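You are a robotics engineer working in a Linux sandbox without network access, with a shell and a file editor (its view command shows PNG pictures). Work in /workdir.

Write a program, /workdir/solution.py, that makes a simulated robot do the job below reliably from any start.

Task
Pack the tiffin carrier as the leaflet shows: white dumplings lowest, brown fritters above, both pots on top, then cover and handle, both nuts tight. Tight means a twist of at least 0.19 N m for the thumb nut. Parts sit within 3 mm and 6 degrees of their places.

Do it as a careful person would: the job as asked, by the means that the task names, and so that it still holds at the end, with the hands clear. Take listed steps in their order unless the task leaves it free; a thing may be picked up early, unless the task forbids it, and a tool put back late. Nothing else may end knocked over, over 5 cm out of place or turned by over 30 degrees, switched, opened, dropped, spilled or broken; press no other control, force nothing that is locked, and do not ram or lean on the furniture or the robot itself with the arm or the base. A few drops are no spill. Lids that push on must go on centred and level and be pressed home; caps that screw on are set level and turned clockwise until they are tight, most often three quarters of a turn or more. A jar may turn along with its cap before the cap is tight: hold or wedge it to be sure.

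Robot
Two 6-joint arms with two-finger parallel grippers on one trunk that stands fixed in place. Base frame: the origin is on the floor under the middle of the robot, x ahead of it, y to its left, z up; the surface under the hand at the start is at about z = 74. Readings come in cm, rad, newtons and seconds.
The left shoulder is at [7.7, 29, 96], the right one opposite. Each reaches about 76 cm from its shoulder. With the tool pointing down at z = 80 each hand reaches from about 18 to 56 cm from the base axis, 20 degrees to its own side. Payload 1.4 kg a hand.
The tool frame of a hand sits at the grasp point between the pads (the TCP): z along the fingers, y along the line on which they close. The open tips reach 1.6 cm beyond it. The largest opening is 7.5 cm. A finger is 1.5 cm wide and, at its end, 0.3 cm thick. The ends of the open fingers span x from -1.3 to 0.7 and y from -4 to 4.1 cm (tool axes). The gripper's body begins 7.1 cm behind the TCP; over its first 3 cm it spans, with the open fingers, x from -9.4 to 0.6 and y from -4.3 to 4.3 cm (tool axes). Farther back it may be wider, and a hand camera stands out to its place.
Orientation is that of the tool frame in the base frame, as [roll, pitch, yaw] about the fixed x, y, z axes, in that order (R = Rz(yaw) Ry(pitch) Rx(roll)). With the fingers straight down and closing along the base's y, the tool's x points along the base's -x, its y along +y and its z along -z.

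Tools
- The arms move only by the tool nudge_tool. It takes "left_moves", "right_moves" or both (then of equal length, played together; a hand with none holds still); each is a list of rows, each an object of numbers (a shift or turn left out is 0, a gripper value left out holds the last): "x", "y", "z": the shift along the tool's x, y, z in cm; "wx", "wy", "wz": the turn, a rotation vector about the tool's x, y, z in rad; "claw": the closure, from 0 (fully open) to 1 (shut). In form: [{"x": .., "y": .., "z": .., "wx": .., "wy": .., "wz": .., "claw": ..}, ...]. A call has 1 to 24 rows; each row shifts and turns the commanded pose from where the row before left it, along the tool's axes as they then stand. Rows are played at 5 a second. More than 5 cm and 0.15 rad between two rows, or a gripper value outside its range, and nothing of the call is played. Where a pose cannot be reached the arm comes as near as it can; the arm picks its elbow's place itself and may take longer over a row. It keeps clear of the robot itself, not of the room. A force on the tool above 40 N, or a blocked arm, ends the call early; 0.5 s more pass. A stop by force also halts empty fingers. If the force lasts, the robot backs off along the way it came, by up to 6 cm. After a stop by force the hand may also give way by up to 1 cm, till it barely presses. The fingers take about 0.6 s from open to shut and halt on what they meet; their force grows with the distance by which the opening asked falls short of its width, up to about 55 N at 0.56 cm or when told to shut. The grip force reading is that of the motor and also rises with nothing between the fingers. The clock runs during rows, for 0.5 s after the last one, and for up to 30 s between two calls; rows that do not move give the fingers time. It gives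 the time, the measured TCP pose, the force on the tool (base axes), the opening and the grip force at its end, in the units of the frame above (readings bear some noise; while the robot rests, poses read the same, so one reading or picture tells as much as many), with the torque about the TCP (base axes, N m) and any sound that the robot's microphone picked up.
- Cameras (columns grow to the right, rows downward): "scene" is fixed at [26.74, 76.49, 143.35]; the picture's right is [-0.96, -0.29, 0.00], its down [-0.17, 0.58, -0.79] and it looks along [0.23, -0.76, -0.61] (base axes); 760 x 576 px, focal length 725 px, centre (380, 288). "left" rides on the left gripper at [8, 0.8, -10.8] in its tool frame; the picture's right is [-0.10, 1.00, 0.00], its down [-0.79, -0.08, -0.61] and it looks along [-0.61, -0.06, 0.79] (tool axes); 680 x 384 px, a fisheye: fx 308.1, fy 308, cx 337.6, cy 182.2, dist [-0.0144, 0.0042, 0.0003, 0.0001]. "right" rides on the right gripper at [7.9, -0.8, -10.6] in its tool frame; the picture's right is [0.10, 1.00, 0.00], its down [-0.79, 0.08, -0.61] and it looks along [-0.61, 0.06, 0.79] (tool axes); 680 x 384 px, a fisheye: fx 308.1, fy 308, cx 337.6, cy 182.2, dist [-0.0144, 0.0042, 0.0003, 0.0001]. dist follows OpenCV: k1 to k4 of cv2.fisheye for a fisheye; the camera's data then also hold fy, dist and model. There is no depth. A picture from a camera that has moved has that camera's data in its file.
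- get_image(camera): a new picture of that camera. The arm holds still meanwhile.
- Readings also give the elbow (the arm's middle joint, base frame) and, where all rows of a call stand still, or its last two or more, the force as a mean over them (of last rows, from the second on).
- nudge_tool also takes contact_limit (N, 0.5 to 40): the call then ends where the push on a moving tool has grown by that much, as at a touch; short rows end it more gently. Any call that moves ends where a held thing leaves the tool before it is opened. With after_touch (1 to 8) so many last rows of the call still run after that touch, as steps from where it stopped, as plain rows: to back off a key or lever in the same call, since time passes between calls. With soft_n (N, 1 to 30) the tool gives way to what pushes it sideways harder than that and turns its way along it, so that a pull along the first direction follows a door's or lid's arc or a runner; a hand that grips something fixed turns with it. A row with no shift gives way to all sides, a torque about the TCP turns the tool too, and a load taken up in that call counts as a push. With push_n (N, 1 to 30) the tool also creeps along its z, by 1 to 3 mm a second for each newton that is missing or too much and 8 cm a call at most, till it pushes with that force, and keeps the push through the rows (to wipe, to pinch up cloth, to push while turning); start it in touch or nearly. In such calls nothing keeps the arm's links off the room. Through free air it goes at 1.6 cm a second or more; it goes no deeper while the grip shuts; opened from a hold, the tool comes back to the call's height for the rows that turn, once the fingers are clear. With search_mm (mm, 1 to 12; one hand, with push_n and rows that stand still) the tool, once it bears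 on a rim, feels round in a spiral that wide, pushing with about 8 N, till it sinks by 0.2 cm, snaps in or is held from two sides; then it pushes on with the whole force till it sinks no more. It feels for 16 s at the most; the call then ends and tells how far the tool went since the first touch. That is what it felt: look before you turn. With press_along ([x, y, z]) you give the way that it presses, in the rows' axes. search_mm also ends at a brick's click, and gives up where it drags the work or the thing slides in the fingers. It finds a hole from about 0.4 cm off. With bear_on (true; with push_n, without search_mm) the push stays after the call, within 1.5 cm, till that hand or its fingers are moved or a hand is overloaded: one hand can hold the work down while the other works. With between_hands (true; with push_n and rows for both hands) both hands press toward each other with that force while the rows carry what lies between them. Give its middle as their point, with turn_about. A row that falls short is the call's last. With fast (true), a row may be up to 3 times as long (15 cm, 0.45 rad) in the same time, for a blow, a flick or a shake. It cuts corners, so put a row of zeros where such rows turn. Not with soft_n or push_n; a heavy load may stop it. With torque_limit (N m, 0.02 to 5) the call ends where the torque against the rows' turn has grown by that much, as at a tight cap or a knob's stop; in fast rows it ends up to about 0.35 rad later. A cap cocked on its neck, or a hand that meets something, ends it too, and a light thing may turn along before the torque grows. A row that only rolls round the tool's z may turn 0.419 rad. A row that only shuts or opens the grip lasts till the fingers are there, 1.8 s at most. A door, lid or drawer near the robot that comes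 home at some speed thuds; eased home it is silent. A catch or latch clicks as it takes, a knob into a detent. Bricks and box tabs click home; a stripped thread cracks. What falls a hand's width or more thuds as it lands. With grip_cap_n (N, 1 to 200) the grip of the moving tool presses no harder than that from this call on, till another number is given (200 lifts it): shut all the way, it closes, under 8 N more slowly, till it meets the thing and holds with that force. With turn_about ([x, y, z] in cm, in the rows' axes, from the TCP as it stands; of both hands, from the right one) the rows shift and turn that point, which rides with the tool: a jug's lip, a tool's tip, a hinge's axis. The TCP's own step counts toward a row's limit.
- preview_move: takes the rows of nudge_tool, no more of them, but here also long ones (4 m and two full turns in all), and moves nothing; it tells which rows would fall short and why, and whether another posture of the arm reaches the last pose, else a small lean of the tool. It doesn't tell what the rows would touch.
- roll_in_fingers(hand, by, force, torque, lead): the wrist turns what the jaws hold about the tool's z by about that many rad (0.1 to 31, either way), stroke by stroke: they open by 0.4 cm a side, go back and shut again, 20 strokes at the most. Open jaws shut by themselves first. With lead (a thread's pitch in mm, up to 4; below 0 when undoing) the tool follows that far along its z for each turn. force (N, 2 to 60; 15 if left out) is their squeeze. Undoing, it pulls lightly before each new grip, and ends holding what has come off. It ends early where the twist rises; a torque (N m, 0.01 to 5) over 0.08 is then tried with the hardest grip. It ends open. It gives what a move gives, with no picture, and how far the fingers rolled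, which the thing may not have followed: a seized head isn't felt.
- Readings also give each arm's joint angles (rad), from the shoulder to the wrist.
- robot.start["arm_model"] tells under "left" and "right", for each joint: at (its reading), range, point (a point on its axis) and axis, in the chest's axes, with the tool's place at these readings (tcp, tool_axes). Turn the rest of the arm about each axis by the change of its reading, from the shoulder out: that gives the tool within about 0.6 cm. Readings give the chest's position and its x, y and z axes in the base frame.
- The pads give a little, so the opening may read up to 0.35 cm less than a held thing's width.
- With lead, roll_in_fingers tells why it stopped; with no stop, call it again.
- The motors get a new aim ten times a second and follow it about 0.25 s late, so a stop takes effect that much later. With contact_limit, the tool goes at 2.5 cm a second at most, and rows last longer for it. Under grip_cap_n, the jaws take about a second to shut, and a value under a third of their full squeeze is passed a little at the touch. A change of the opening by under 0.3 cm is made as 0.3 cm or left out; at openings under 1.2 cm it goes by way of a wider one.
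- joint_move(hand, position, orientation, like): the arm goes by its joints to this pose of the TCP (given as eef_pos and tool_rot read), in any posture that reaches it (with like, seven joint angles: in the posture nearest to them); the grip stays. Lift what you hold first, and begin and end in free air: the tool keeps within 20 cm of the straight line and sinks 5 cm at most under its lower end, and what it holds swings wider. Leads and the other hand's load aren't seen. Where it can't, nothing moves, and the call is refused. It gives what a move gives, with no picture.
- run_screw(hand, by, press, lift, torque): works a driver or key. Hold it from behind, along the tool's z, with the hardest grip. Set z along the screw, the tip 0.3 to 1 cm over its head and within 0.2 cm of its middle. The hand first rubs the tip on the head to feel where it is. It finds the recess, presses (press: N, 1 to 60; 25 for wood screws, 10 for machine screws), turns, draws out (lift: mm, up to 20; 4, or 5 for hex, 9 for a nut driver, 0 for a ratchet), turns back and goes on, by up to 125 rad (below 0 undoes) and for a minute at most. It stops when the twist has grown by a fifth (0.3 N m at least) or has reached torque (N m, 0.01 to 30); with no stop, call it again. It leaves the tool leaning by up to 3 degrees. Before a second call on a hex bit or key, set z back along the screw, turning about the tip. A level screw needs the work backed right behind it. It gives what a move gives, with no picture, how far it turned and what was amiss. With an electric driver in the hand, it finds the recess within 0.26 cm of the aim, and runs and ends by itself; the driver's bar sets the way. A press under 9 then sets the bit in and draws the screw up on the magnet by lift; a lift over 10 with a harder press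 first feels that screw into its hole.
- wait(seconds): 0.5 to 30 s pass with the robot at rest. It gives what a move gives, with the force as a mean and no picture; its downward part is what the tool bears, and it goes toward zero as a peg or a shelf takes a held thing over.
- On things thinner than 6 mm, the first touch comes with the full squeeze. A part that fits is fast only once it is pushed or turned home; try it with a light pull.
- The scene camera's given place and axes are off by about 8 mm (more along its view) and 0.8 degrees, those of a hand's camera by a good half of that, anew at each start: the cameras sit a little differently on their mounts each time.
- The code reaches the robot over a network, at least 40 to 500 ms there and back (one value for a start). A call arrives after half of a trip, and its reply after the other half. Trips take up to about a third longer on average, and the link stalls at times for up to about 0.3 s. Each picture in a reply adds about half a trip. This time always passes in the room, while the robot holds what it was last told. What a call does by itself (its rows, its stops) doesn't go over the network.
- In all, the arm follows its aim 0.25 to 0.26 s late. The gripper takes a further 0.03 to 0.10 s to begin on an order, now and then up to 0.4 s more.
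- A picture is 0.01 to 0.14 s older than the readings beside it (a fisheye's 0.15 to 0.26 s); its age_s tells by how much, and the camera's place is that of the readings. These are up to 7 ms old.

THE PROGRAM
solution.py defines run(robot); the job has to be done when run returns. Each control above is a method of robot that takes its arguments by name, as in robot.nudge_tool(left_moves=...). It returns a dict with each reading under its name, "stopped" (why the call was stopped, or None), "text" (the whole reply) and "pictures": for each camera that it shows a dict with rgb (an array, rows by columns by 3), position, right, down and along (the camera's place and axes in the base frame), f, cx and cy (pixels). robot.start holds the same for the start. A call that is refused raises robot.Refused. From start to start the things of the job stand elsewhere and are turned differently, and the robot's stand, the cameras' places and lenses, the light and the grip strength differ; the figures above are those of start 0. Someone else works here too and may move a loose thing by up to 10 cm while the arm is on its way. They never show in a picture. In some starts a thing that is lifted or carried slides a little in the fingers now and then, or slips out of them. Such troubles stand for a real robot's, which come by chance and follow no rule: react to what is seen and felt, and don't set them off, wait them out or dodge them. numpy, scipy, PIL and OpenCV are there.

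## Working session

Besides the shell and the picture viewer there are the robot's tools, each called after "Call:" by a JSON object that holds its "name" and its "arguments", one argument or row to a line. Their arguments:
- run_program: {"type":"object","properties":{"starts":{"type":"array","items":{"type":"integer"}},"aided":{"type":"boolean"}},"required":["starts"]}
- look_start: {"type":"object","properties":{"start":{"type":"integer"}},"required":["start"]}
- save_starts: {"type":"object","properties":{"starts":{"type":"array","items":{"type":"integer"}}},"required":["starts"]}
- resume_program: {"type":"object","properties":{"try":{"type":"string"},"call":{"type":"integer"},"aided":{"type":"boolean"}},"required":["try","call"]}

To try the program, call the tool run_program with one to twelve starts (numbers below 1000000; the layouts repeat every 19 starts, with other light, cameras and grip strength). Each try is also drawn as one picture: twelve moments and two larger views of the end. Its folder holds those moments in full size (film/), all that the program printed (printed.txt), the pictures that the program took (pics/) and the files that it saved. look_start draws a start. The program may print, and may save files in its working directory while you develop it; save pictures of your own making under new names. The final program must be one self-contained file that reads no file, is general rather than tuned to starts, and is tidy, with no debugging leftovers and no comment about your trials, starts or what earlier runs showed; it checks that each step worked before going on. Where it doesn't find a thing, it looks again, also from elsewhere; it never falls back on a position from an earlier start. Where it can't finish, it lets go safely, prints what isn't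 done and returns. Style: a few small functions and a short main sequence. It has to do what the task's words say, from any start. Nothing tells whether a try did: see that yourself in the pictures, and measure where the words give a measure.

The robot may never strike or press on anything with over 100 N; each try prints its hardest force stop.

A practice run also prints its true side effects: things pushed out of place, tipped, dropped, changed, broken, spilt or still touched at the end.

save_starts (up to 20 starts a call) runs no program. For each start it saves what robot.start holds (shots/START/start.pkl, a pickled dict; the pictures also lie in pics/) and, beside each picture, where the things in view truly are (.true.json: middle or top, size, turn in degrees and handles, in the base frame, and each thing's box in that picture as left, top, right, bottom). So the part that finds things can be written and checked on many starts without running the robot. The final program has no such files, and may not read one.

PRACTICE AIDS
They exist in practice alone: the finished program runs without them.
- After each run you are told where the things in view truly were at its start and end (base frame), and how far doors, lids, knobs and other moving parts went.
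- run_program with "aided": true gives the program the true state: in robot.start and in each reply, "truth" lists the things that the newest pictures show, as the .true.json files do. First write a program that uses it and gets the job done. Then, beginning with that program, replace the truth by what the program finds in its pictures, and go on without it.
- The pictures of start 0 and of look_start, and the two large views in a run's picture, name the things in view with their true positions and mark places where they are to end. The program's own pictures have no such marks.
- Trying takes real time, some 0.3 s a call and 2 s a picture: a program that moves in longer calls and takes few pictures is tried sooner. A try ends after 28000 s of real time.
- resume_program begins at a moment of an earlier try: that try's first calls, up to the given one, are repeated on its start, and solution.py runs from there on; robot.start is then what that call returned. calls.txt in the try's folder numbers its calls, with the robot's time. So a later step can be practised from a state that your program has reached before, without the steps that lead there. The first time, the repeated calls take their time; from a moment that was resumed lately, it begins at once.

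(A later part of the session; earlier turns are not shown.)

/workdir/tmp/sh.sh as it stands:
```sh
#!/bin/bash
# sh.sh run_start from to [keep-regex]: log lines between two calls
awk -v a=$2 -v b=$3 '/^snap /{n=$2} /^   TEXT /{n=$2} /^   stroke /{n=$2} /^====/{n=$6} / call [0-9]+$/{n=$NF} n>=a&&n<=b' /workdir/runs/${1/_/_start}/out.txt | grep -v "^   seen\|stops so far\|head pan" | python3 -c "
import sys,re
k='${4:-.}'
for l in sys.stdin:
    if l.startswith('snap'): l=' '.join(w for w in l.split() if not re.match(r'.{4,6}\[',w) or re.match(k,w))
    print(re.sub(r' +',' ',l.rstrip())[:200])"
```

```bash
cd /workdir && bash tmp/sh.sh 066_76 1440 1770 'thum|tiff' | cut -c1-175; cat src/c_calib.py
```

```text
snap 1446 2049.2 face_carrier r [ 56.8 -11.9 98.1] 7.5
 stack by [ 0.12 0.31 0.22 0. -0.06 -0.65] 0.7 -81.5
 nut on 8.399999999999999 [ 0.04 -0. 0.2 -0.24 0.24 0. ] 0.83
 nut on -8.108572595217671 [ 0.01 0.03 0.33 -1. -0.89 0. ] 0.91
==== step 11 done, call 1447 t 2050.7 cpu 159 wall 2955
snap 1451 2054.2 face_carrier r [ 57.2 -11.9 98.5] 7.5
 stack by [ 0.02 0.05 0.06 0.01 -0.06 0.17] 0.7 -81.3
 nut on 8.399999999999999 [ 0.02 0. 0.22 0.02 0.24 -0. ] 0.84
 nut on -8.4 [ 0. 0.03 0.39 -0.96 -0.64 0. ] 0.94
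 strokes right 64 -13.070073005304017 62.92992699469598
 travel spare -0.2 1 right [ 57.15 -11.86 98.45] [ 65.41 -19.16 95.09]
snap 1457 2064.4 turn_nut r [ 65.3 -19.4 95.3] 3.7
 nut seen [-0.31 0.1 0.22] 0.4 1.0
 stroke 1467 [ 65.39 -18.49 89.75] 75.2 False F [-2.5, -1.4, -0.9] M [-0.12, -0.07, 0.12] g 55.0 2.58 [ 0.3 0.4 -0.7 1.5 1.1 0.7]
 stroke 1472 [ 65.42 -18.59 89.75] 75.9 False F [7.1, 1.1, -0.5] M [-0.11, 0.06, 0.04] g 55.2 2.53 [ 0.2 0.2 -0. 0.6 0.7 0.1]
 stroke 1477 [ 65.3 -18.77 89.75] 75.1 False F [9.5, 3.4, -0.4] M [-0.19, 0.24, 0.14] g 55.3 2.58 [-0.2 0.4 -0.3 0.8 1.1 0.4]
 stroke 1481 [ 65.37 -18.67 89.75] 75.3 False F [-11.4, -4.1, -0.4] M [-0.03, -0.09, 0.14] g 55.7 2.52 [-0.1 0.3 -0.5 1.1 0.9 0.3]
 stroke 1486 [ 65.39 -18.64 89.75] 75.1 False F [-7.0, -3.5, 1.3] M [0.11, 0.38, 0.12] g 54.8 2.58 [-0. 0.4 -0.7 1.5 1.1 0.8]
 stroke 1490 [ 65.36 -18.62 89.75] 75.5 False F [0.3, -0.6, -3.4] M [-0.11, -0.12, 0.15] g 55.0 2.53 [ 0. 0.4 -0.5 1.2 0.8 0.2]
 stroke 1495 [ 65.39 -18.68 89.75] 75.6 False F [-0.3, -1.8, 3.2] M [0.06, 0.07, 0.11] g 54.5 2.56 [-0.1 0.2 -0.5 1.2 0.6 0.5]
 stroke 1500 [ 65.39 -18.68 89.75] 75.6 False F [4.0, 0.3, 0.6] M [-0.03, -0.07, 0.13] g 55.1 2.53 [-0.1 0.3 -0.1 0.7 0.7 0.3]
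 stroke 1505 [ 65.4 -18.7 89.75] 75.3 False F [-1.8, -1.5, -1.9] M [-0.05, 0.01, 0.13] g 54.9 2.56 [ 0.1 0.3 -0.7 1.6 0.9 0.7]
 stroke 1510 [ 65.38 -18.73 89.75] 75.3 False F [-4.5, -2.1, -1.2] M [-0.03, -0.03, 0.1] g 55.3 2.53 [ 0.1 0.3 -0.5 1.2 1. 0.3]
 stroke 1515 [ 65.34 -18.77 89.75] 75.2 False F [-2.9, -1.7, -1.1] M [-0.07, -0.14, 0.13] g 55.2 2.56 [ 0.1 0.3 -0.5 1.2 1.1 0.6]
 stroke 1520 [ 65.33 -18.83 89.75] 75.1 False F [-9.6, -3.6, -1.1] M [0.02, -0.11, 0.1] g 55.0 2.53 [-0.1 0.4 -0.5 1.1 1.1 0.6]
 stroke 1524 [ 65.38 -18.78 89.75] 75.2 False F [-10.5, -3.7, -0.7] M [0.03, -0.1, 0.16] g 55.2 2.58 [-0.1 0.3 -0.5 1.2 1.1 0.7]
 stroke 1528 [ 65.41 -18.76 89.75] 75.7 False F [-2.6, -1.4, -4.1] M [-0.01, -0.17, 0.09] g 54.9 2.53 [ 0.3 0.4 -0.4 1.1 0.9 0.3]
 stroke 1533 [ 65.3 -18.94 89.75] 75.2 False F [-11.3, -3.6, 0.1] M [-0.03, -0.23, 0.14] g 54.3 2.56 [-0.2 0.2 -0.3 0.9 0.9 0.3]
 stroke 1537 [ 65.4 -18.88 89.75] 75.1 False F [-3.1, -2.1, -0.6] M [0.05, -0.09, 0.09] g 55.1 2.52 [ 0.1 0.4 -0.6 1.3 1.2 0.4]
 stroke 1542 [ 65.44 -18.89 89.75] 75.4 False F [-0.8, 0.5, 0.3] M [-0.11, 0.12, 0.07] g 55.1 2.58 [ 0. 0.4 -0.6 1.3 0.9 0.6]
 stroke 1546 [ 65.41 -18.95 89.75] 75.5 False F [-8.0, -2.7, -0.7] M [0.06, -0.24, 0.08] g 55.2 2.52 [-0.1 0.2 -0.1 0.4 0.8 0.2]
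 stroke 1551 [ 65.4 -18.95 89.75] 75.3 False F [-9.0, -3.3, -0.1] M [0.07, -0.18, 0.13] g 55.2 2.58 [-0.1 0.3 -0.3 0.7 1. 0.4]
 stroke 1555 [ 65.4 -18.92 89.75] 75.3 False F [1.1, -0.8, 0.5] M [-0.01, 0.07, 0.11] g 54.7 2.52 [-0. 0.4 -0.5 0.9 1. 0.3]
 visit 8.4 1507 False 0 0.18
snap 1562 2305.8 face_carrier r [ 57. -12.2 98.2] 3.72
 stack by [ 0.02 -0.05 -0.01 0.01 0.04 -1.71] 0.65 -83.0
 nut on 8.400000000000002 [ 0. 0.02 -0.03 -1.23 0.06 -0. ] 0.87
 nut on -8.4 [ 0. 0.01 0.25 -1.13 -0.74 0. ] 0.97
 strokes left 72 -69.64966422423018 14.350335775769825
snap 1569 2321.1 turn_nut l [62.6 -2.1 95.2] 3.67
 nut seen [-0.19 -0.14 0.11] 1.1 0.91
 stroke 1574 [63.02 -2.27 89.74] 83.2 False F [-14.5, 3.4, 0.3] M [-0.23, -0.04, 0.16] g 54.9 2.53 [-0. 0.5 -1. 2. -1. -0.8]
 stroke 1579 [62.99 -2.24 89.74] 83.3 False F [-8.4, 2.7, -0.3] M [-0.15, -0.16, 0.06] g 54.4 2.53 [ 0.1 0.3 -0.2 0.9 -0.9 -0.3]
 stroke 1584 [63.1 -2.27 89.74] 82.7 False F [-5.1, 2.2, -0.1] M [-0.03, 0.07, 0.04] g 54.5 2.58 [ 0.1 0.8 -1.1 1.6 -1.3 -0.6]
 stroke 1589 [63.26 -2.18 89.74] 82.4 False F [-11.0, 3.3, 0.7] M [-0.21, -0.02, 0.1] g 55.1 2.59 [ 0.4 0.6 -0.8 1.4 -1.5 -0.6]
 stroke 1593 [63.56 -2.05 89.74] 82.7 False F [-15.8, 5.4, -0.7] M [0.04, -0.17, 0.19] g 54.6 2.56 [ 0.6 0.2 0.1 0.6 -1.1 -0.4]
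 stroke 1597 [63.94 -1.95 89.74] 83.0 False F [-10.3, 4.0, 0.0] M [-0.05, -0.13, 0.07] g 54.8 2.5 [ 0.4 0.4 -0.2 0.7 -0.9 -0. ]
 stroke 1602 [64.2 -1.92 89.74] 82.5 False F [-7.1, 2.7, 0.5] M [-0.06, -0.06, 0.09] g 54.4 2.53 [ 0.5 0.6 -0.7 1.3 -1.3 -0.1]
 stroke 1607 [64.56 -1.83 89.74] 83.2 False F [-11.3, 3.0, 0.9] M [-0.27, -0.01, 0.14] g 54.5 2.58 [ 0.3 0.4 -0.3 1. -0.8 -0.4]
 stroke 1612 [64.71 -1.76 89.74] 82.7 False F [-3.6, 0.6, -0.6] M [-0.14, 0.05, 0.07] g 54.7 2.53 [ 0. 0.7 -0.9 1.6 -1.5 -0.9]
 stroke 1618 [64.82 -1.78 89.74] 82.4 False F [2.9, -0.6, 1.5] M [0.12, 0.25, 0.1] g 55.2 2.53 [ 0.4 0.7 -1. 1.7 -1.5 -0.7]
 stroke 1623 [65.17 -1.73 89.74] 82.4 False F [-9.5, 4.0, 0.5] M [-0.06, 0.03, 0.11] g 54.7 2.56 [ 0.6 0.6 -0.7 1.2 -1.4 -0.5]
 stroke 1628 [65.6 -1.66 89.74] 81.9 False F [3.4, 0.3, 0.6] M [-0.07, 0.11, 0.01] g 55.3 2.52 [ 0.7 0.8 -1. 1.6 -1.7 -0.7]
 stroke 1633 [66.2 -1.62 89.74] 82.6 False F [9.4, -3.4, -0.2] M [-0.2, 0.06, 0.12] g 54.8 2.58 [ 0.3 0.5 -0.2 0.8 -1.3 -0.3]
 from fasten/turn_nut call 1637
Trouble with tightening the nuts: the fingers missed the nut.
snap 1702 2587.0 face_carrier r [ 57. -11.9 98.4] 7.5
 stack by [-0.16 1.08 0.14 -0. -0.01 -3.65] 0.28 -86.7
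 stack by [-1.19 3.43 0.12 0. 0. -7.13] 0.37 -90.2
 from fasten/place_nut/check_nuts call 1702
Trouble with tightening the nuts: the carrier is not where it was expected.
snap 1765 2675.4 face_carrier r [ 57. -12. 98.4] 7.5
 stack by [-0.13 1.07 0.08 -0. -0. -3.25] 0.27 -86.3
 stack by [ 0.08 1.99 0.25 -0. -0.01 -2.4 ] 0.32 -85.4
 from fasten/place_nut/check_nuts call 1765
Trouble with tightening the nuts: the carrier is not where it was expected.


# ---------------------------------------------------------------- calibration on the leaflet

class Landmarks:
    """Points of the leaflet's print. They tell where a hand's camera truly is."""

    SLACK = np.radians([0.06, 0.04, 0.04, 0.08, 0.12, 0.12])
    ERRORS = np.r_[np.radians([0.3, 0.5, 0.7, 3, 2, 3]), [1.2] * 3, [0.8] * 3, np.radians([0.6] * 3)]
    CELL = 0.12

    def __init__(self):
        slope = np.array([0.5, 0, 0.866])       # the leaflet leans back, somewhere behind the carrier
        self.sheet = pose([69, 24, 74] - 3 * slope, np.c_[[0, -1, 0], slope, np.cross([0, -1, 0], slope)])
        self.sift = cv2.SIFT_create(contrastThreshold=0.02)
        self.flat, self.looks, self.points = np.zeros((0, 2)), np.zeros((0, 128), np.float32), np.zeros((0, 3))
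        self.seen = []      # view, indices of points, pixels

    def features(self, view):
        """Places on the sheet, pixels and descriptors, from the picture as seen square on."""
        u, v = np.meshgrid(np.arange(0, 68, self.CELL), np.arange(0, 38, self.CELL))
        pixel = view.pixel(apply(self.sheet, np.stack([u, v, 0 * u], -1))).astype(np.float32)
        image = cv2.remap(cv2.cvtColor(view.rgb, cv2.COLOR_RGB2GRAY), pixel, None, cv2.INTER_CUBIC)
        clear = cv2.remap(view.clear(), pixel, None, cv2.INTER_NEAREST)
        keys = list({k.pt: k for k in self.sift.detect(image, cv2.erode(clear, np.ones((7, 7))))
                     if k.size < 14}.values())
        for k in keys:
            k.angle = 0
        keys, looks = self.sift.compute(image, keys)
        flat = (np.array([k.pt for k in keys]).reshape(-1, 2) - 0.25) * self.CELL
        return flat, view.pixel(apply(self.sheet, np.c_[flat, 0 * flat[:, 0]])), looks

    def distances(self, looks):
        squares = (looks ** 2).sum(1)[:, None] + (self.looks ** 2).sum(1) - 2 * looks @ self.looks.T
        return np.sqrt(np.maximum(squares, 0))

    def link(self, view, flat, pixel, looks):
        """Ties a view's features to those of the views before it."""
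        new = np.ones(len(flat), bool)
        if self.seen:
            far = self.distances(looks)
            best = far.argmin(1)
            rival = np.where(norm(self.flat[best][:, None] - self.flat) < 0.4, 1e4, far).min(1)
            good = np.flatnonzero((far.min(1) < np.minimum(230, 0.8 * rival))
                                  & (far.argmin(0)[best] == np.arange(len(flat))))
            H, kept = cv2.findHomography(flat[good], self.flat[best[good]], cv2.RANSAC, 0.25) \
                if len(good) >= 12 else (None, None)
            if H is None or kept.sum() < 12:
                return
            good = good[kept.ravel() > 0]
            self.seen.append((view, best[good], pixel[good]))
            flat, new[good] = cv2.perspectiveTransform(flat[None], H)[0], False
        if len(self.flat) < 2500:
            self.seen.append((view, len(self.flat) + np.arange(new.sum()), pixel[new]))
            self.flat, self.looks = np.r_[self.flat, flat[new]], np.r_[self.looks, looks[new]]

    def learn(self, views):
        found = [(v, *self.features(v)) for v in views]
        for view, flat, pixel, looks in sorted(found, key=lambda f: -len(f[1])):
            if len(flat) >= 20:
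                self.link(view, flat, pixel, looks)
        if len(self.seen) < len(views):
            raise Trouble("the leaflet was not seen well enough")
        keep = np.bincount(np.concatenate([i for _, i, _ in self.seen])) >= 3
        self.seen = [(v, (np.cumsum(keep) - 1)[i[keep[i]]], p[keep[i]]) for v, i, p in self.seen]
        self.looks, self.flat = self.looks[keep], self.flat[keep]
        self.points = apply(self.sheet, np.c_[self.flat, 0 * self.flat[:, 0]])

    @staticmethod
    def misses(view, points, pixel, reach):
        """Weighted pixel errors, and how they follow the camera's pose and the points."""
        local = apply(inv(view.T), points)
        at = view.lens(local)
        D = np.stack([(view.lens(local + 1e-4 * e) - at) / 1e-4 for e in np.eye(3)], -1)
        weight = 1 / np.sqrt(1 + (norm(pixel - at) / reach) ** 2)[:, None] / 0.5
        D = D * weight[..., None]
        return (pixel - at) * weight, np.concatenate([-D, np.cross(D, local[:, None])], -1), D @ view.T[:3, :3].T

    def adjust(self, views, reaches):
        """Bundle adjustment of the arms' errors, each view's slack and the points."""
        chains = list({id(v.chain): v.chain for v in views}.values())
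        first = 15 * len(chains)
        prior = np.r_[np.tile(self.ERRORS, len(chains)), np.tile(self.SLACK, len(views))] ** -2.0
        for reach in reaches:
            x = np.concatenate([c.errors for c in chains] + [v.slack for v in views])
            A, a = np.diag(prior), -prior * x
            B = np.zeros((len(x), len(self.points), 3))
            C, c = np.tile(np.eye(3) * 2e-4 * reach, (len(self.points), 1, 1)), np.zeros((len(self.points), 3))
            for view, i, pixel in self.seen:
                miss, by_pose, by_point = self.misses(view, self.points[i], pixel, reach)
                J = by_pose @ np.c_[view.jacobian, view.jacobian[:, :6]]
                own = np.r_[15 * chains.index(view.chain) + np.arange(15),
                            first + 6 * views.index(view) + np.arange(6)]
                A[np.ix_(own, own)] += np.einsum("nij,nik->jk", J, J)
                a[own] += np.einsum("nij,ni->j", J, miss)
                B[np.ix_(own, i)] += np.einsum("nij,nik->jnk", J, by_point)
                C[i] += np.einsum("nij,nik->njk", by_point, by_point)
                c[i] += np.einsum("nij,ni->nj", by_point, miss)
            C = np.linalg.inv(C)
            BC = np.einsum("apk,pkl->apl", B, C).reshape(len(x), -1)
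            change = np.linalg.solve(A - BC @ B.reshape(len(x), -1).T, a - BC @ c.ravel())
            self.points += np.einsum("pkl,pl->pk", C, c - np.einsum("apk,a->pk", B, change))
            x += change
            for k, chain in enumerate(chains):
                chain.errors = x[15 * k:15 * k + 15]
            for k, view in enumerate(views):
                view.slack = x[first + 6 * k:first + 6 * k + 6]
                view.update()

    def paper(self, chain):
        """The colour of the leaflet's paper in an arm's camera."""
        tones = [sample(view.rgb, pixel[None] + [0, 5])[0] for view, _, pixel in self.seen
                 if view.chain is chain and len(pixel) > 30]
        if not tones:
            raise Trouble("the leaflet was not seen well enough")
        return np.float32(np.median([np.median(t[t.sum(1) >= np.percentile(t.sum(1), 70)], 0) for t in tones], 0))
```

```bash
cd /workdir; wc -l src/*; cat src/i_nuts.py src/m_main.py
```

```text
   241 src/a_geometry.py
   223 src/b_edges.py
   116 src/c_calib.py
   158 src/d_arm.py
   299 src/e_plan.py
   183 src/f_find.py
   435 src/g_act.py
   218 src/h_pack.py
   199 src/i_nuts.py
    67 src/m_main.py
    72 src/z_exp.py
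  2211 total


# ---------------------------------------------------------------- the nuts

TWIST = 0.3     # N m asked of the wrist for a tight nut, with a margin for the joints' friction
JAWS = 3.7      # the opening between two strokes
PITCH = 0.1
RUN = 0.6       # how far a nut runs down its rod


def sweep(scene, arm, hand, nut, limit=1.0):
    """The widest range of headings through which hand(heading) can be turned round a nut."""
    points = scene.obstacles(nut)
    high = points[points[:, 2] > scene.carrier.T[2, 3] + LUG + 0.15]
    radial, runs = arm.heading(hand(0)[:3, 3]), [[]]
    for heading in radial + np.arange(-64, 65, 4):
        T = hand(heading)
        if strain(arm, T) < limit and min(hand_room(arm, T, points) - 0.5, hand_room(arm, T, high, JAWS)) > 0.8:
            runs[-1].append(heading)
        else:
            runs.append([])
    run = max(runs, key=len) or [radial]
    return run[0], run[-1]


def stays(arm):
    """Whether the gripped nut stays down under a light pull."""
    grip = arm.T
    arm.line(grip, lag=arm.push(-3), pace=0.5)
    rise = arm.T[2, 3] - grip[2, 3]
    print('   pull',round(rise,2),arm.T[:3,3]-grip[:3,3],np.degrees(arm.lag).round(1))  #D
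    if rise < 0.5:
        arm.line(grip, pace=0.8)
    return rise < 0.5


def start_nut(scene, nut, x):
    """Slides a held nut onto the tip of the rod at x, and gives it a first twist."""
    arm, carrier, tip = nut.holder, scene.carrier, np.array([x, 0, TIPS - 0.1])

    def hand(height, heading, aside=0):
        grip = inv(nut.local)
        return pose(apply(carrier.T, tip + height * UP) + aside, yawed(heading - bearing(grip[:3, 2]))) @ grip

    def offset():
        print('   nut at',(nut.T[:3, 3] - apply(carrier.T, tip)).round(2),'lag',np.degrees(arm.lag).round(1))  #D
        return nut.T[:3, 3] - apply(carrier.T, tip)

    def sight():
        """Measures nut and rod in one picture; returns the line of sight, along which this is least exact."""
        view = check_hold(arm, nut)
        if not sight_stack(scene, view, 0.25, 0.6) | sight_rods(scene, view, [(0.08, 0.1)]):
            raise Trouble("the carrier is not where it was expected")
        return unit(nut.T[:3, 3] - view.T[:3, 3])

    def dab(aside, radius=0):
        """Presses the nut down lightly; returns the height over the rod's tip at which it stays."""
        arm.line(hand(0.6, high, aside))
        arm.settle(hand(0.4, high, aside), 0.06, 6, 0.1)
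        lag = arm.lag + arm.push(0.5)
        arm.line(hand(-0.6, high, aside), lag=lag, pace=0.2)
        if radius and offset()[2] > -0.3:
            wiggle(arm, hand(-0.5, high, aside), nut.T[:3, 3], radius, lag)
        return offset()[2]

    low, high = sweep(scene, arm, lambda heading: hand(-0.6, heading), nut)
    if high - low < 12:
        raise Trouble("the nut has turned in the fingers")
    travel(scene, arm, hand(2.5, high))
    for attempt in range(3):
        arm.line(hand(1.4, high))
        arm.settle(hand(1, high), 0.2, 2, 0.3)
        ray = sight()
        height = dab(0.45 * unit(np.cross(UP, ray)))     # a touch beside the hole tells the rest
        print('   ray',ray,low,high)  #D
        carrier.put(moved(carrier.T, height * (ray * ray[2] + 0.1 * UP) / (ray[2] ** 2 + 0.1)))
        if any(dab(0.15 * k * toward(bearing(ray)), 0.2) < -0.3 for k in sorted(range(-3, 4), key=abs)):
            twist_once(arm, nut.T[:3, 3], high - low, 2)
            if stays(arm):
                nut.gap, nut.start = RUN, None
                return let_go(nut, carrier)
            arm.line(*[hand(1.4, heading) for heading in np.linspace(low, high, 9)])
    raise Trouble("the nut does not go onto its rod")


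def place_nut(scene, x):
    """Puts a nut on the rod at x, unless one is seen there."""
    def place_costs(arm, part):
        """Only grips count in which the camera sees the rod, and the hand can be turned round it."""
        cost = hand_costs(scene, arm, part, tip, NUT.grips, JAWS, (0, 2))
        for k, grip in enumerate(NUT.grips[0]):
            lean = np.degrees(np.arctan2(-grip[2, 0], -grip[2, 2]))
            low, high = sweep(scene, arm, lambda a: pose(tip[:3, 3], yawed(a)) @ grip, part) if 30 < lean < 70 else (0, 0)
            cost[:, k] += 30 / (high - low - 24) if high - low > 24 else np.inf
        return cost

    check_nuts(scene)
    if not nut_at(scene, x):
        tip = scene.carrier.T @ pose([x, 0, TIPS - 0.7])
        start_nut(scene, bring(scene, nearest_loose(scene, NUT), place_costs), x)
        check_nuts(scene)


def nut_at(scene, x):
    return next((nut for nut in scene.on(scene.carrier, NUT) if nut.local[0, 3] * x > 0), None)


def twist_once(arm, axis, degrees, push=0.5):
    """Turns the gripped nut clockwise. Returns the degrees turned, and whether it took the full twist."""
    grip, tight = arm.T, False
    axis[:2] -= grip[:2, 1] * (grip[:3, 1] @ (axis + UP - grip[:3, 3]))
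    try:
        arm.line(*[round_about(axis, -a) @ grip for a in np.linspace(0, degrees, 9)[1:]], lag=arm.push(push), torque_limit=TWIST)
    except Trouble as stop:
        if "torque" not in str(stop):
            raise
        tight = True
    planes = np.array([grip[:3, 1], arm.T[:3, 1]])
    turned = wrap(bearing(grip[:3, 2]) - bearing(arm.T[:3, 2]))
    r=arm.reply; print('   stroke',arm.robot.n,axis,round(turned,1),tight,'F',r[arm.side+'_wrist_force'],'M',r[arm.side+'_ft_torque'],'g',r[arm.side+'_finger_force'],arm.width,np.degrees(arm.lag).round(1))  #D
    if turned > 30:     # the axis lies in the fingers' middle plane, both before and after
        axis[:2] += 0.7 * np.linalg.solve(planes[:, :2], (planes * ([grip[:3, 3], arm.T[:3, 3]] - axis - UP)).sum(1))
    return turned, tight


def turn_nut(scene, nut, most):
    """Turns a nut stroke by stroke till it is tight, by some degrees at most. Returns those turned, and whether it is."""
    carrier = scene.carrier
    axis = np.r_[nut.T[:2, 3], carrier.T[2, 3] + LUG]

    def hand(heading, lean):
        return pose(axis, yawed(heading)) @ pose([0.2, 0, 0]) @ round_grip(0.7, lean)

    options = [(arm, lean, *sweep(scene, arm, lambda heading: hand(heading, lean), nut, 0.7))
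               for arm in scene.arms for lean in range(40, 73, 8)]
    arm, lean, low, high = max(options, key=lambda option: option[3] - option[2])
    print('   strokes',arm.side,lean,low,high)  #D
    if high - low < 20:
        raise Trouble("the nut is out of reach")
    travel(scene, arm, moved(hand(high, lean), 3 * UP))
    arm.open(JAWS)
    view = arm.look()
    T, share = max((search(nut_outline, nut.T, [view], leeway(shift, (3, 3, 0.1))) for shift in (0.3, 0.7)),
                   key=lambda found: found[1] - 0.1 * norm(found[0][:3, 3] - nut.T[:3, 3]))
    print('   nut seen',T[:3,3]-axis,round(tilt(T),1),round(share,2))  #D
    if share > 0.45:
        axis += np.clip(T[:3, 3] - nut.T[:3, 3], (-1.5, -1.5, -0.4), (1.5, 1.5, 0.1))
    lower(arm, hand(high, lean))
    total, stops = 0, 0
    while total < most and stops < 2:
        if total:
            arm.line(*[hand(heading, lean) for heading in np.linspace(bearing(arm.T[:3, 2]), high, 9)[1:]])
            arm.settle(hand(high, lean), 0.25, 2, 0.1)
        arm.shut(NUT.force)
        if not gripped(arm, NUT):
            raise Trouble("the fingers missed the nut")
        turned, tight = twist_once(arm, axis, high - low)
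        arm.open(JAWS)
        total, stops = total + max(turned, 1), (stops + 1 if turned < 25 else 1) * tight
        nut.gap -= turned * PITCH / 360
    arm.line(moved(arm.T, 3.5 * UP))
    carrier.put(moved(carrier.T, np.r_[axis[:2] - nut.T[:2, 3], 0] / 2))
    return total, stops > 0


def check_nuts(scene):
    """Finds how far the nuts have come down their rods, and forgets those that are not there."""
    view, carrier = face_carrier(scene, LUG), scene.carrier
    if not (sight_stack(scene, view, 0.4, 2) or sight_stack(scene, view, 1.5, 6)):
        raise Trouble("the carrier is not where it was expected")
    for nut in scene.on(carrier, NUT):
        place = carrier.T @ pose([np.sign(nut.local[0, 3]) * ROD, 0, LUG + 0.3])
        T, share = search(nut_outline, place, [view], leeway((0.08, 0.08, 0.35), (3, 3, 0.1)))
        print('   nut on',nut.local[0,3],twist(inv(place)@T)*[1,1,1,57,57,57]+[0,0,.3,0,0,0],round(share,2))  #D
        if share < 0.4:
            scene.things.remove(nut)
            raise Trouble("a nut is not on its rod")
        nut.start = nut.start or T[2, 3] - carrier.T[2, 3]
        seen = RUN + T[2, 3] - carrier.T[2, 3] - nut.start
        nut.put(moved(place, (seen - 0.3) * UP), carrier)
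        nut.gap = max(nut.gap, seen - 0.25)


def fasten(scene):
    """Runs the nuts down in turn, each a little past the other, so the handle stays level, till neither turns any more."""
    firm = 0
    for x in (ROD, -ROD) * 8:
        place_nut(scene, next((end for end in (x, -x) if not nut_at(scene, end)), x))
        nut, other = nut_at(scene, x), nut_at(scene, -x)
        if not (nut and other):
            continue
        if firm >= 3 and max(nut.local[2, 3], other.local[2, 3]) < LUG + 0.25:
            return
        way = 0.15 if firm else max(nut.gap - min(other.gap - 0.08, 0.2), 0.01)
        total, tight = turn_nut(scene, nut, 360 * way / PITCH)
        slipped = not tight and nut.gap < -0.2      # the fingers' grip bears more than a tight nut's twist
        firm = firm + 1 if slipped or tight and total < 50 else int(tight)
        print('  visit',x,round(total),tight,firm,round(nut.gap,2))  #D
    raise Trouble("the nuts do not get tight")


# ---------------------------------------------------------------- the job

STEPS = [("finding the parts", survey),
         ("the lowest tier", stack, FOUR, 0.8), ("the dumplings", fill, DUMPLING),
         ("the middle tier", stack, FOUR, 5.35), ("the fritters", fill, FRITTER),
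         ("the top tier", stack, TWO, 9.9), ("the pots", fill, POT),
         ("the cover", stack, COVER, 14.5), ("the handle", stack, HANDLE, 15.25),
         ("the first nut", place_nut, ROD), ("the second nut", place_nut, -ROD), ("tightening the nuts", fasten)]


def free_hands(scene):
    """Sets down what the hands hold, and lifts them clear."""
    for arm in sorted(scene.arms, key=lambda arm: bool(scene.held(arm))):
        arm.rest()
        part = scene.held(arm)
        if part and gripped(arm, part.kind) and depth_on_rods(scene, part) < 0.8:
            with suppress(Trouble):
                arm.line(moved(arm.T, np.clip(96 - arm.T[2, 3], 0, 2) * UP))
            put_away(scene, part)
            continue
        if part:
            part.put(part.T)
        arm.bear(0)
        arm.open(min(arm.width + 1.2, 7.5))
        with suppress(Trouble):
            arm.line(moved(arm.T, np.clip(99 - arm.T[2, 3], 0, 4.5) * UP))


def recover(scene, attempt):
    """Frees the hands and looks for everything anew, each time from somewhat different places."""
    free_hands(scene)
    scene.aside = (0, 0, 4, -4)[attempt % 4] if scene.carrier else (0, 5, -5)[attempt % 3]
    if scene.carrier:
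        views = tour(scene, OVERVIEW)
        find_carrier(scene, views)
        take_stock(scene, views)


def persist(scene, name, action, *details):
    """Tries a step until it has worked; tells whether it has."""
    for attempt in range(8):
        try:
            if attempt:
                recover(scene, attempt)
            action(scene, *details)
            return True
        except Exception as trouble:
            if not isinstance(trouble, Trouble): traceback.print_exc(file=sys.stdout)  #D
            print(f"Trouble with {name}: {trouble}.")
    return False


def withdraw(scene):
    free_hands(scene)
    for arm in scene.arms:
        park(scene, arm)


def run(robot):
    scene, steps = Scene(robot), list(STEPS)
    while steps and persist(scene, *steps[0]):
        checkpoint(scene, len(STEPS) - len(steps) + 1)  #D
        steps.pop(0)
    persist(scene, "taking the hands away", withdraw)
    print("Not done: " + ", ".join(step[0] for step in steps) + "." if steps else "The carrier is packed.")
```

```bash
cd /workdir; cat src/c_calib.py
```

```text
# ---------------------------------------------------------------- calibration on the leaflet

class Landmarks:
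    """Points of the leaflet's print. They tell where a hand's camera truly is."""

    SLACK = np.radians([0.06, 0.04, 0.04, 0.08, 0.12, 0.12])
    ERRORS = np.r_[np.radians([0.3, 0.5, 0.7, 3, 2, 3]), [1.2] * 3, [0.8] * 3, np.radians([0.6] * 3)]
    CELL = 0.12

    def __init__(self):
        slope = np.array([0.5, 0, 0.866])       # the leaflet leans back, somewhere behind the carrier
        self.sheet = pose([69, 24, 74] - 3 * slope, np.c_[[0, -1, 0], slope, np.cross([0, -1, 0], slope)])
        self.sift = cv2.SIFT_create(contrastThreshold=0.02)
        self.flat, self.looks, self.points = np.zeros((0, 2)), np.zeros((0, 128), np.float32), np.zeros((0, 3))
        self.seen = []      # view, indices of points, pixels

    def features(self, view):
        """Places on the sheet, pixels and descriptors, from the picture as seen square on."""
        u, v = np.meshgrid(np.arange(0, 68, self.CELL), np.arange(0, 38, self.CELL))
        pixel = view.pixel(apply(self.sheet, np.stack([u, v, 0 * u], -1))).astype(np.float32)
        image = cv2.remap(cv2.cvtColor(view.rgb, cv2.COLOR_RGB2GRAY), pixel, None, cv2.INTER_CUBIC)
        clear = cv2.remap(view.clear(), pixel, None, cv2.INTER_NEAREST)
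        keys = list({k.pt: k for k in self.sift.detect(image, cv2.erode(clear, np.ones((7, 7))))
                     if k.size < 14}.values())
        for k in keys:
            k.angle = 0
        keys, looks = self.sift.compute(image, keys)
        flat = (np.array([k.pt for k in keys]).reshape(-1, 2) - 0.25) * self.CELL
        return flat, view.pixel(apply(self.sheet, np.c_[flat, 0 * flat[:, 0]])), looks

    def distances(self, looks):
        squares = (looks ** 2).sum(1)[:, None] + (self.looks ** 2).sum(1) - 2 * looks @ self.looks.T
        return np.sqrt(np.maximum(squares, 0))

    def link(self, view, flat, pixel, looks):
        """Ties a view's features to those of the views before it."""
        new = np.ones(len(flat), bool)
        if self.seen:
            far = self.distances(looks)
            best = far.argmin(1)
            rival = np.where(norm(self.flat[best][:, None] - self.flat) < 0.4, 1e4, far).min(1)
            good = np.flatnonzero((far.min(1) < np.minimum(230, 0.8 * rival))
                                  & (far.argmin(0)[best] == np.arange(len(flat))))
            H, kept = cv2.findHomography(flat[good], self.flat[best[good]], cv2.RANSAC, 0.25) \
                if len(good) >= 12 else (None, None)
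            if H is None or kept.sum() < 12:
                return
            good = good[kept.ravel() > 0]
            self.seen.append((view, best[good], pixel[good]))
            flat, new[good] = cv2.perspectiveTransform(flat[None], H)[0], False
        if len(self.flat) < 2500:
            self.seen.append((view, len(self.flat) + np.arange(new.sum()), pixel[new]))
            self.flat, self.looks = np.r_[self.flat, flat[new]], np.r_[self.looks, looks[new]]

    def learn(self, views):
        found = [(v, *self.features(v)) for v in views]
        for view, flat, pixel, looks in sorted(found, key=lambda f: -len(f[1])):
            if len(flat) >= 20:
                self.link(view, flat, pixel, looks)
        if len(self.seen) < len(views):
            raise Trouble("the leaflet was not seen well enough")
        keep = np.bincount(np.concatenate([i for _, i, _ in self.seen])) >= 3
        self.seen = [(v, (np.cumsum(keep) - 1)[i[keep[i]]], p[keep[i]]) for v, i, p in self.seen]
        self.looks, self.flat = self.looks[keep], self.flat[keep]
        self.points = apply(self.sheet, np.c_[self.flat, 0 * self.flat[:, 0]])

    @staticmethod
    def misses(view, points, pixel, reach):
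        """Weighted pixel errors, and how they follow the camera's pose and the points."""
        local = apply(inv(view.T), points)
        at = view.lens(local)
        D = np.stack([(view.lens(local + 1e-4 * e) - at) / 1e-4 for e in np.eye(3)], -1)
        weight = 1 / np.sqrt(1 + (norm(pixel - at) / reach) ** 2)[:, None] / 0.5
        D = D * weight[..., None]
        return (pixel - at) * weight, np.concatenate([-D, np.cross(D, local[:, None])], -1), D @ view.T[:3, :3].T

    def adjust(self, views, reaches):
        """Bundle adjustment of the arms' errors, each view's slack and the points."""
        chains = list({id(v.chain): v.chain for v in views}.values())
        first = 15 * len(chains)
        prior = np.r_[np.tile(self.ERRORS, len(chains)), np.tile(self.SLACK, len(views))] ** -2.0
        for reach in reaches:
            x = np.concatenate([c.errors for c in chains] + [v.slack for v in views])
            A, a = np.diag(prior), -prior * x
            B = np.zeros((len(x), len(self.points), 3))
            C, c = np.tile(np.eye(3) * 2e-4 * reach, (len(self.points), 1, 1)), np.zeros((len(self.points), 3))
            for view, i, pixel in self.seen:
                miss, by_pose, by_point = self.misses(view, self.points[i], pixel, reach)
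                J = by_pose @ np.c_[view.jacobian, view.jacobian[:, :6]]
                own = np.r_[15 * chains.index(view.chain) + np.arange(15),
                            first + 6 * views.index(view) + np.arange(6)]
                A[np.ix_(own, own)] += np.einsum("nij,nik->jk", J, J)
                a[own] += np.einsum("nij,ni->j", J, miss)
                B[np.ix_(own, i)] += np.einsum("nij,nik->jnk", J, by_point)
                C[i] += np.einsum("nij,nik->njk", by_point, by_point)
                c[i] += np.einsum("nij,ni->nj", by_point, miss)
            C = np.linalg.inv(C)
            BC = np.einsum("apk,pkl->apl", B, C).reshape(len(x), -1)
            change = np.linalg.solve(A - BC @ B.reshape(len(x), -1).T, a - BC @ c.ravel())
            self.points += np.einsum("pkl,pl->pk", C, c - np.einsum("apk,a->pk", B, change))
            x += change
            for k, chain in enumerate(chains):
                chain.errors = x[15 * k:15 * k + 15]
            for k, view in enumerate(views):
                view.slack = x[first + 6 * k:first + 6 * k + 6]
                view.update()

    def paper(self, chain):
        """The colour of the leaflet's paper in an arm's camera."""
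        tones = [sample(view.rgb, pixel[None] + [0, 5])[0] for view, _, pixel in self.seen
                 if view.chain is chain and len(pixel) > 30]
        if not tones:
            raise Trouble("the leaflet was not seen well enough")
        return np.float32(np.median([np.median(t[t.sum(1) >= np.percentile(t.sum(1), 70)], 0) for t in tones], 0))
```

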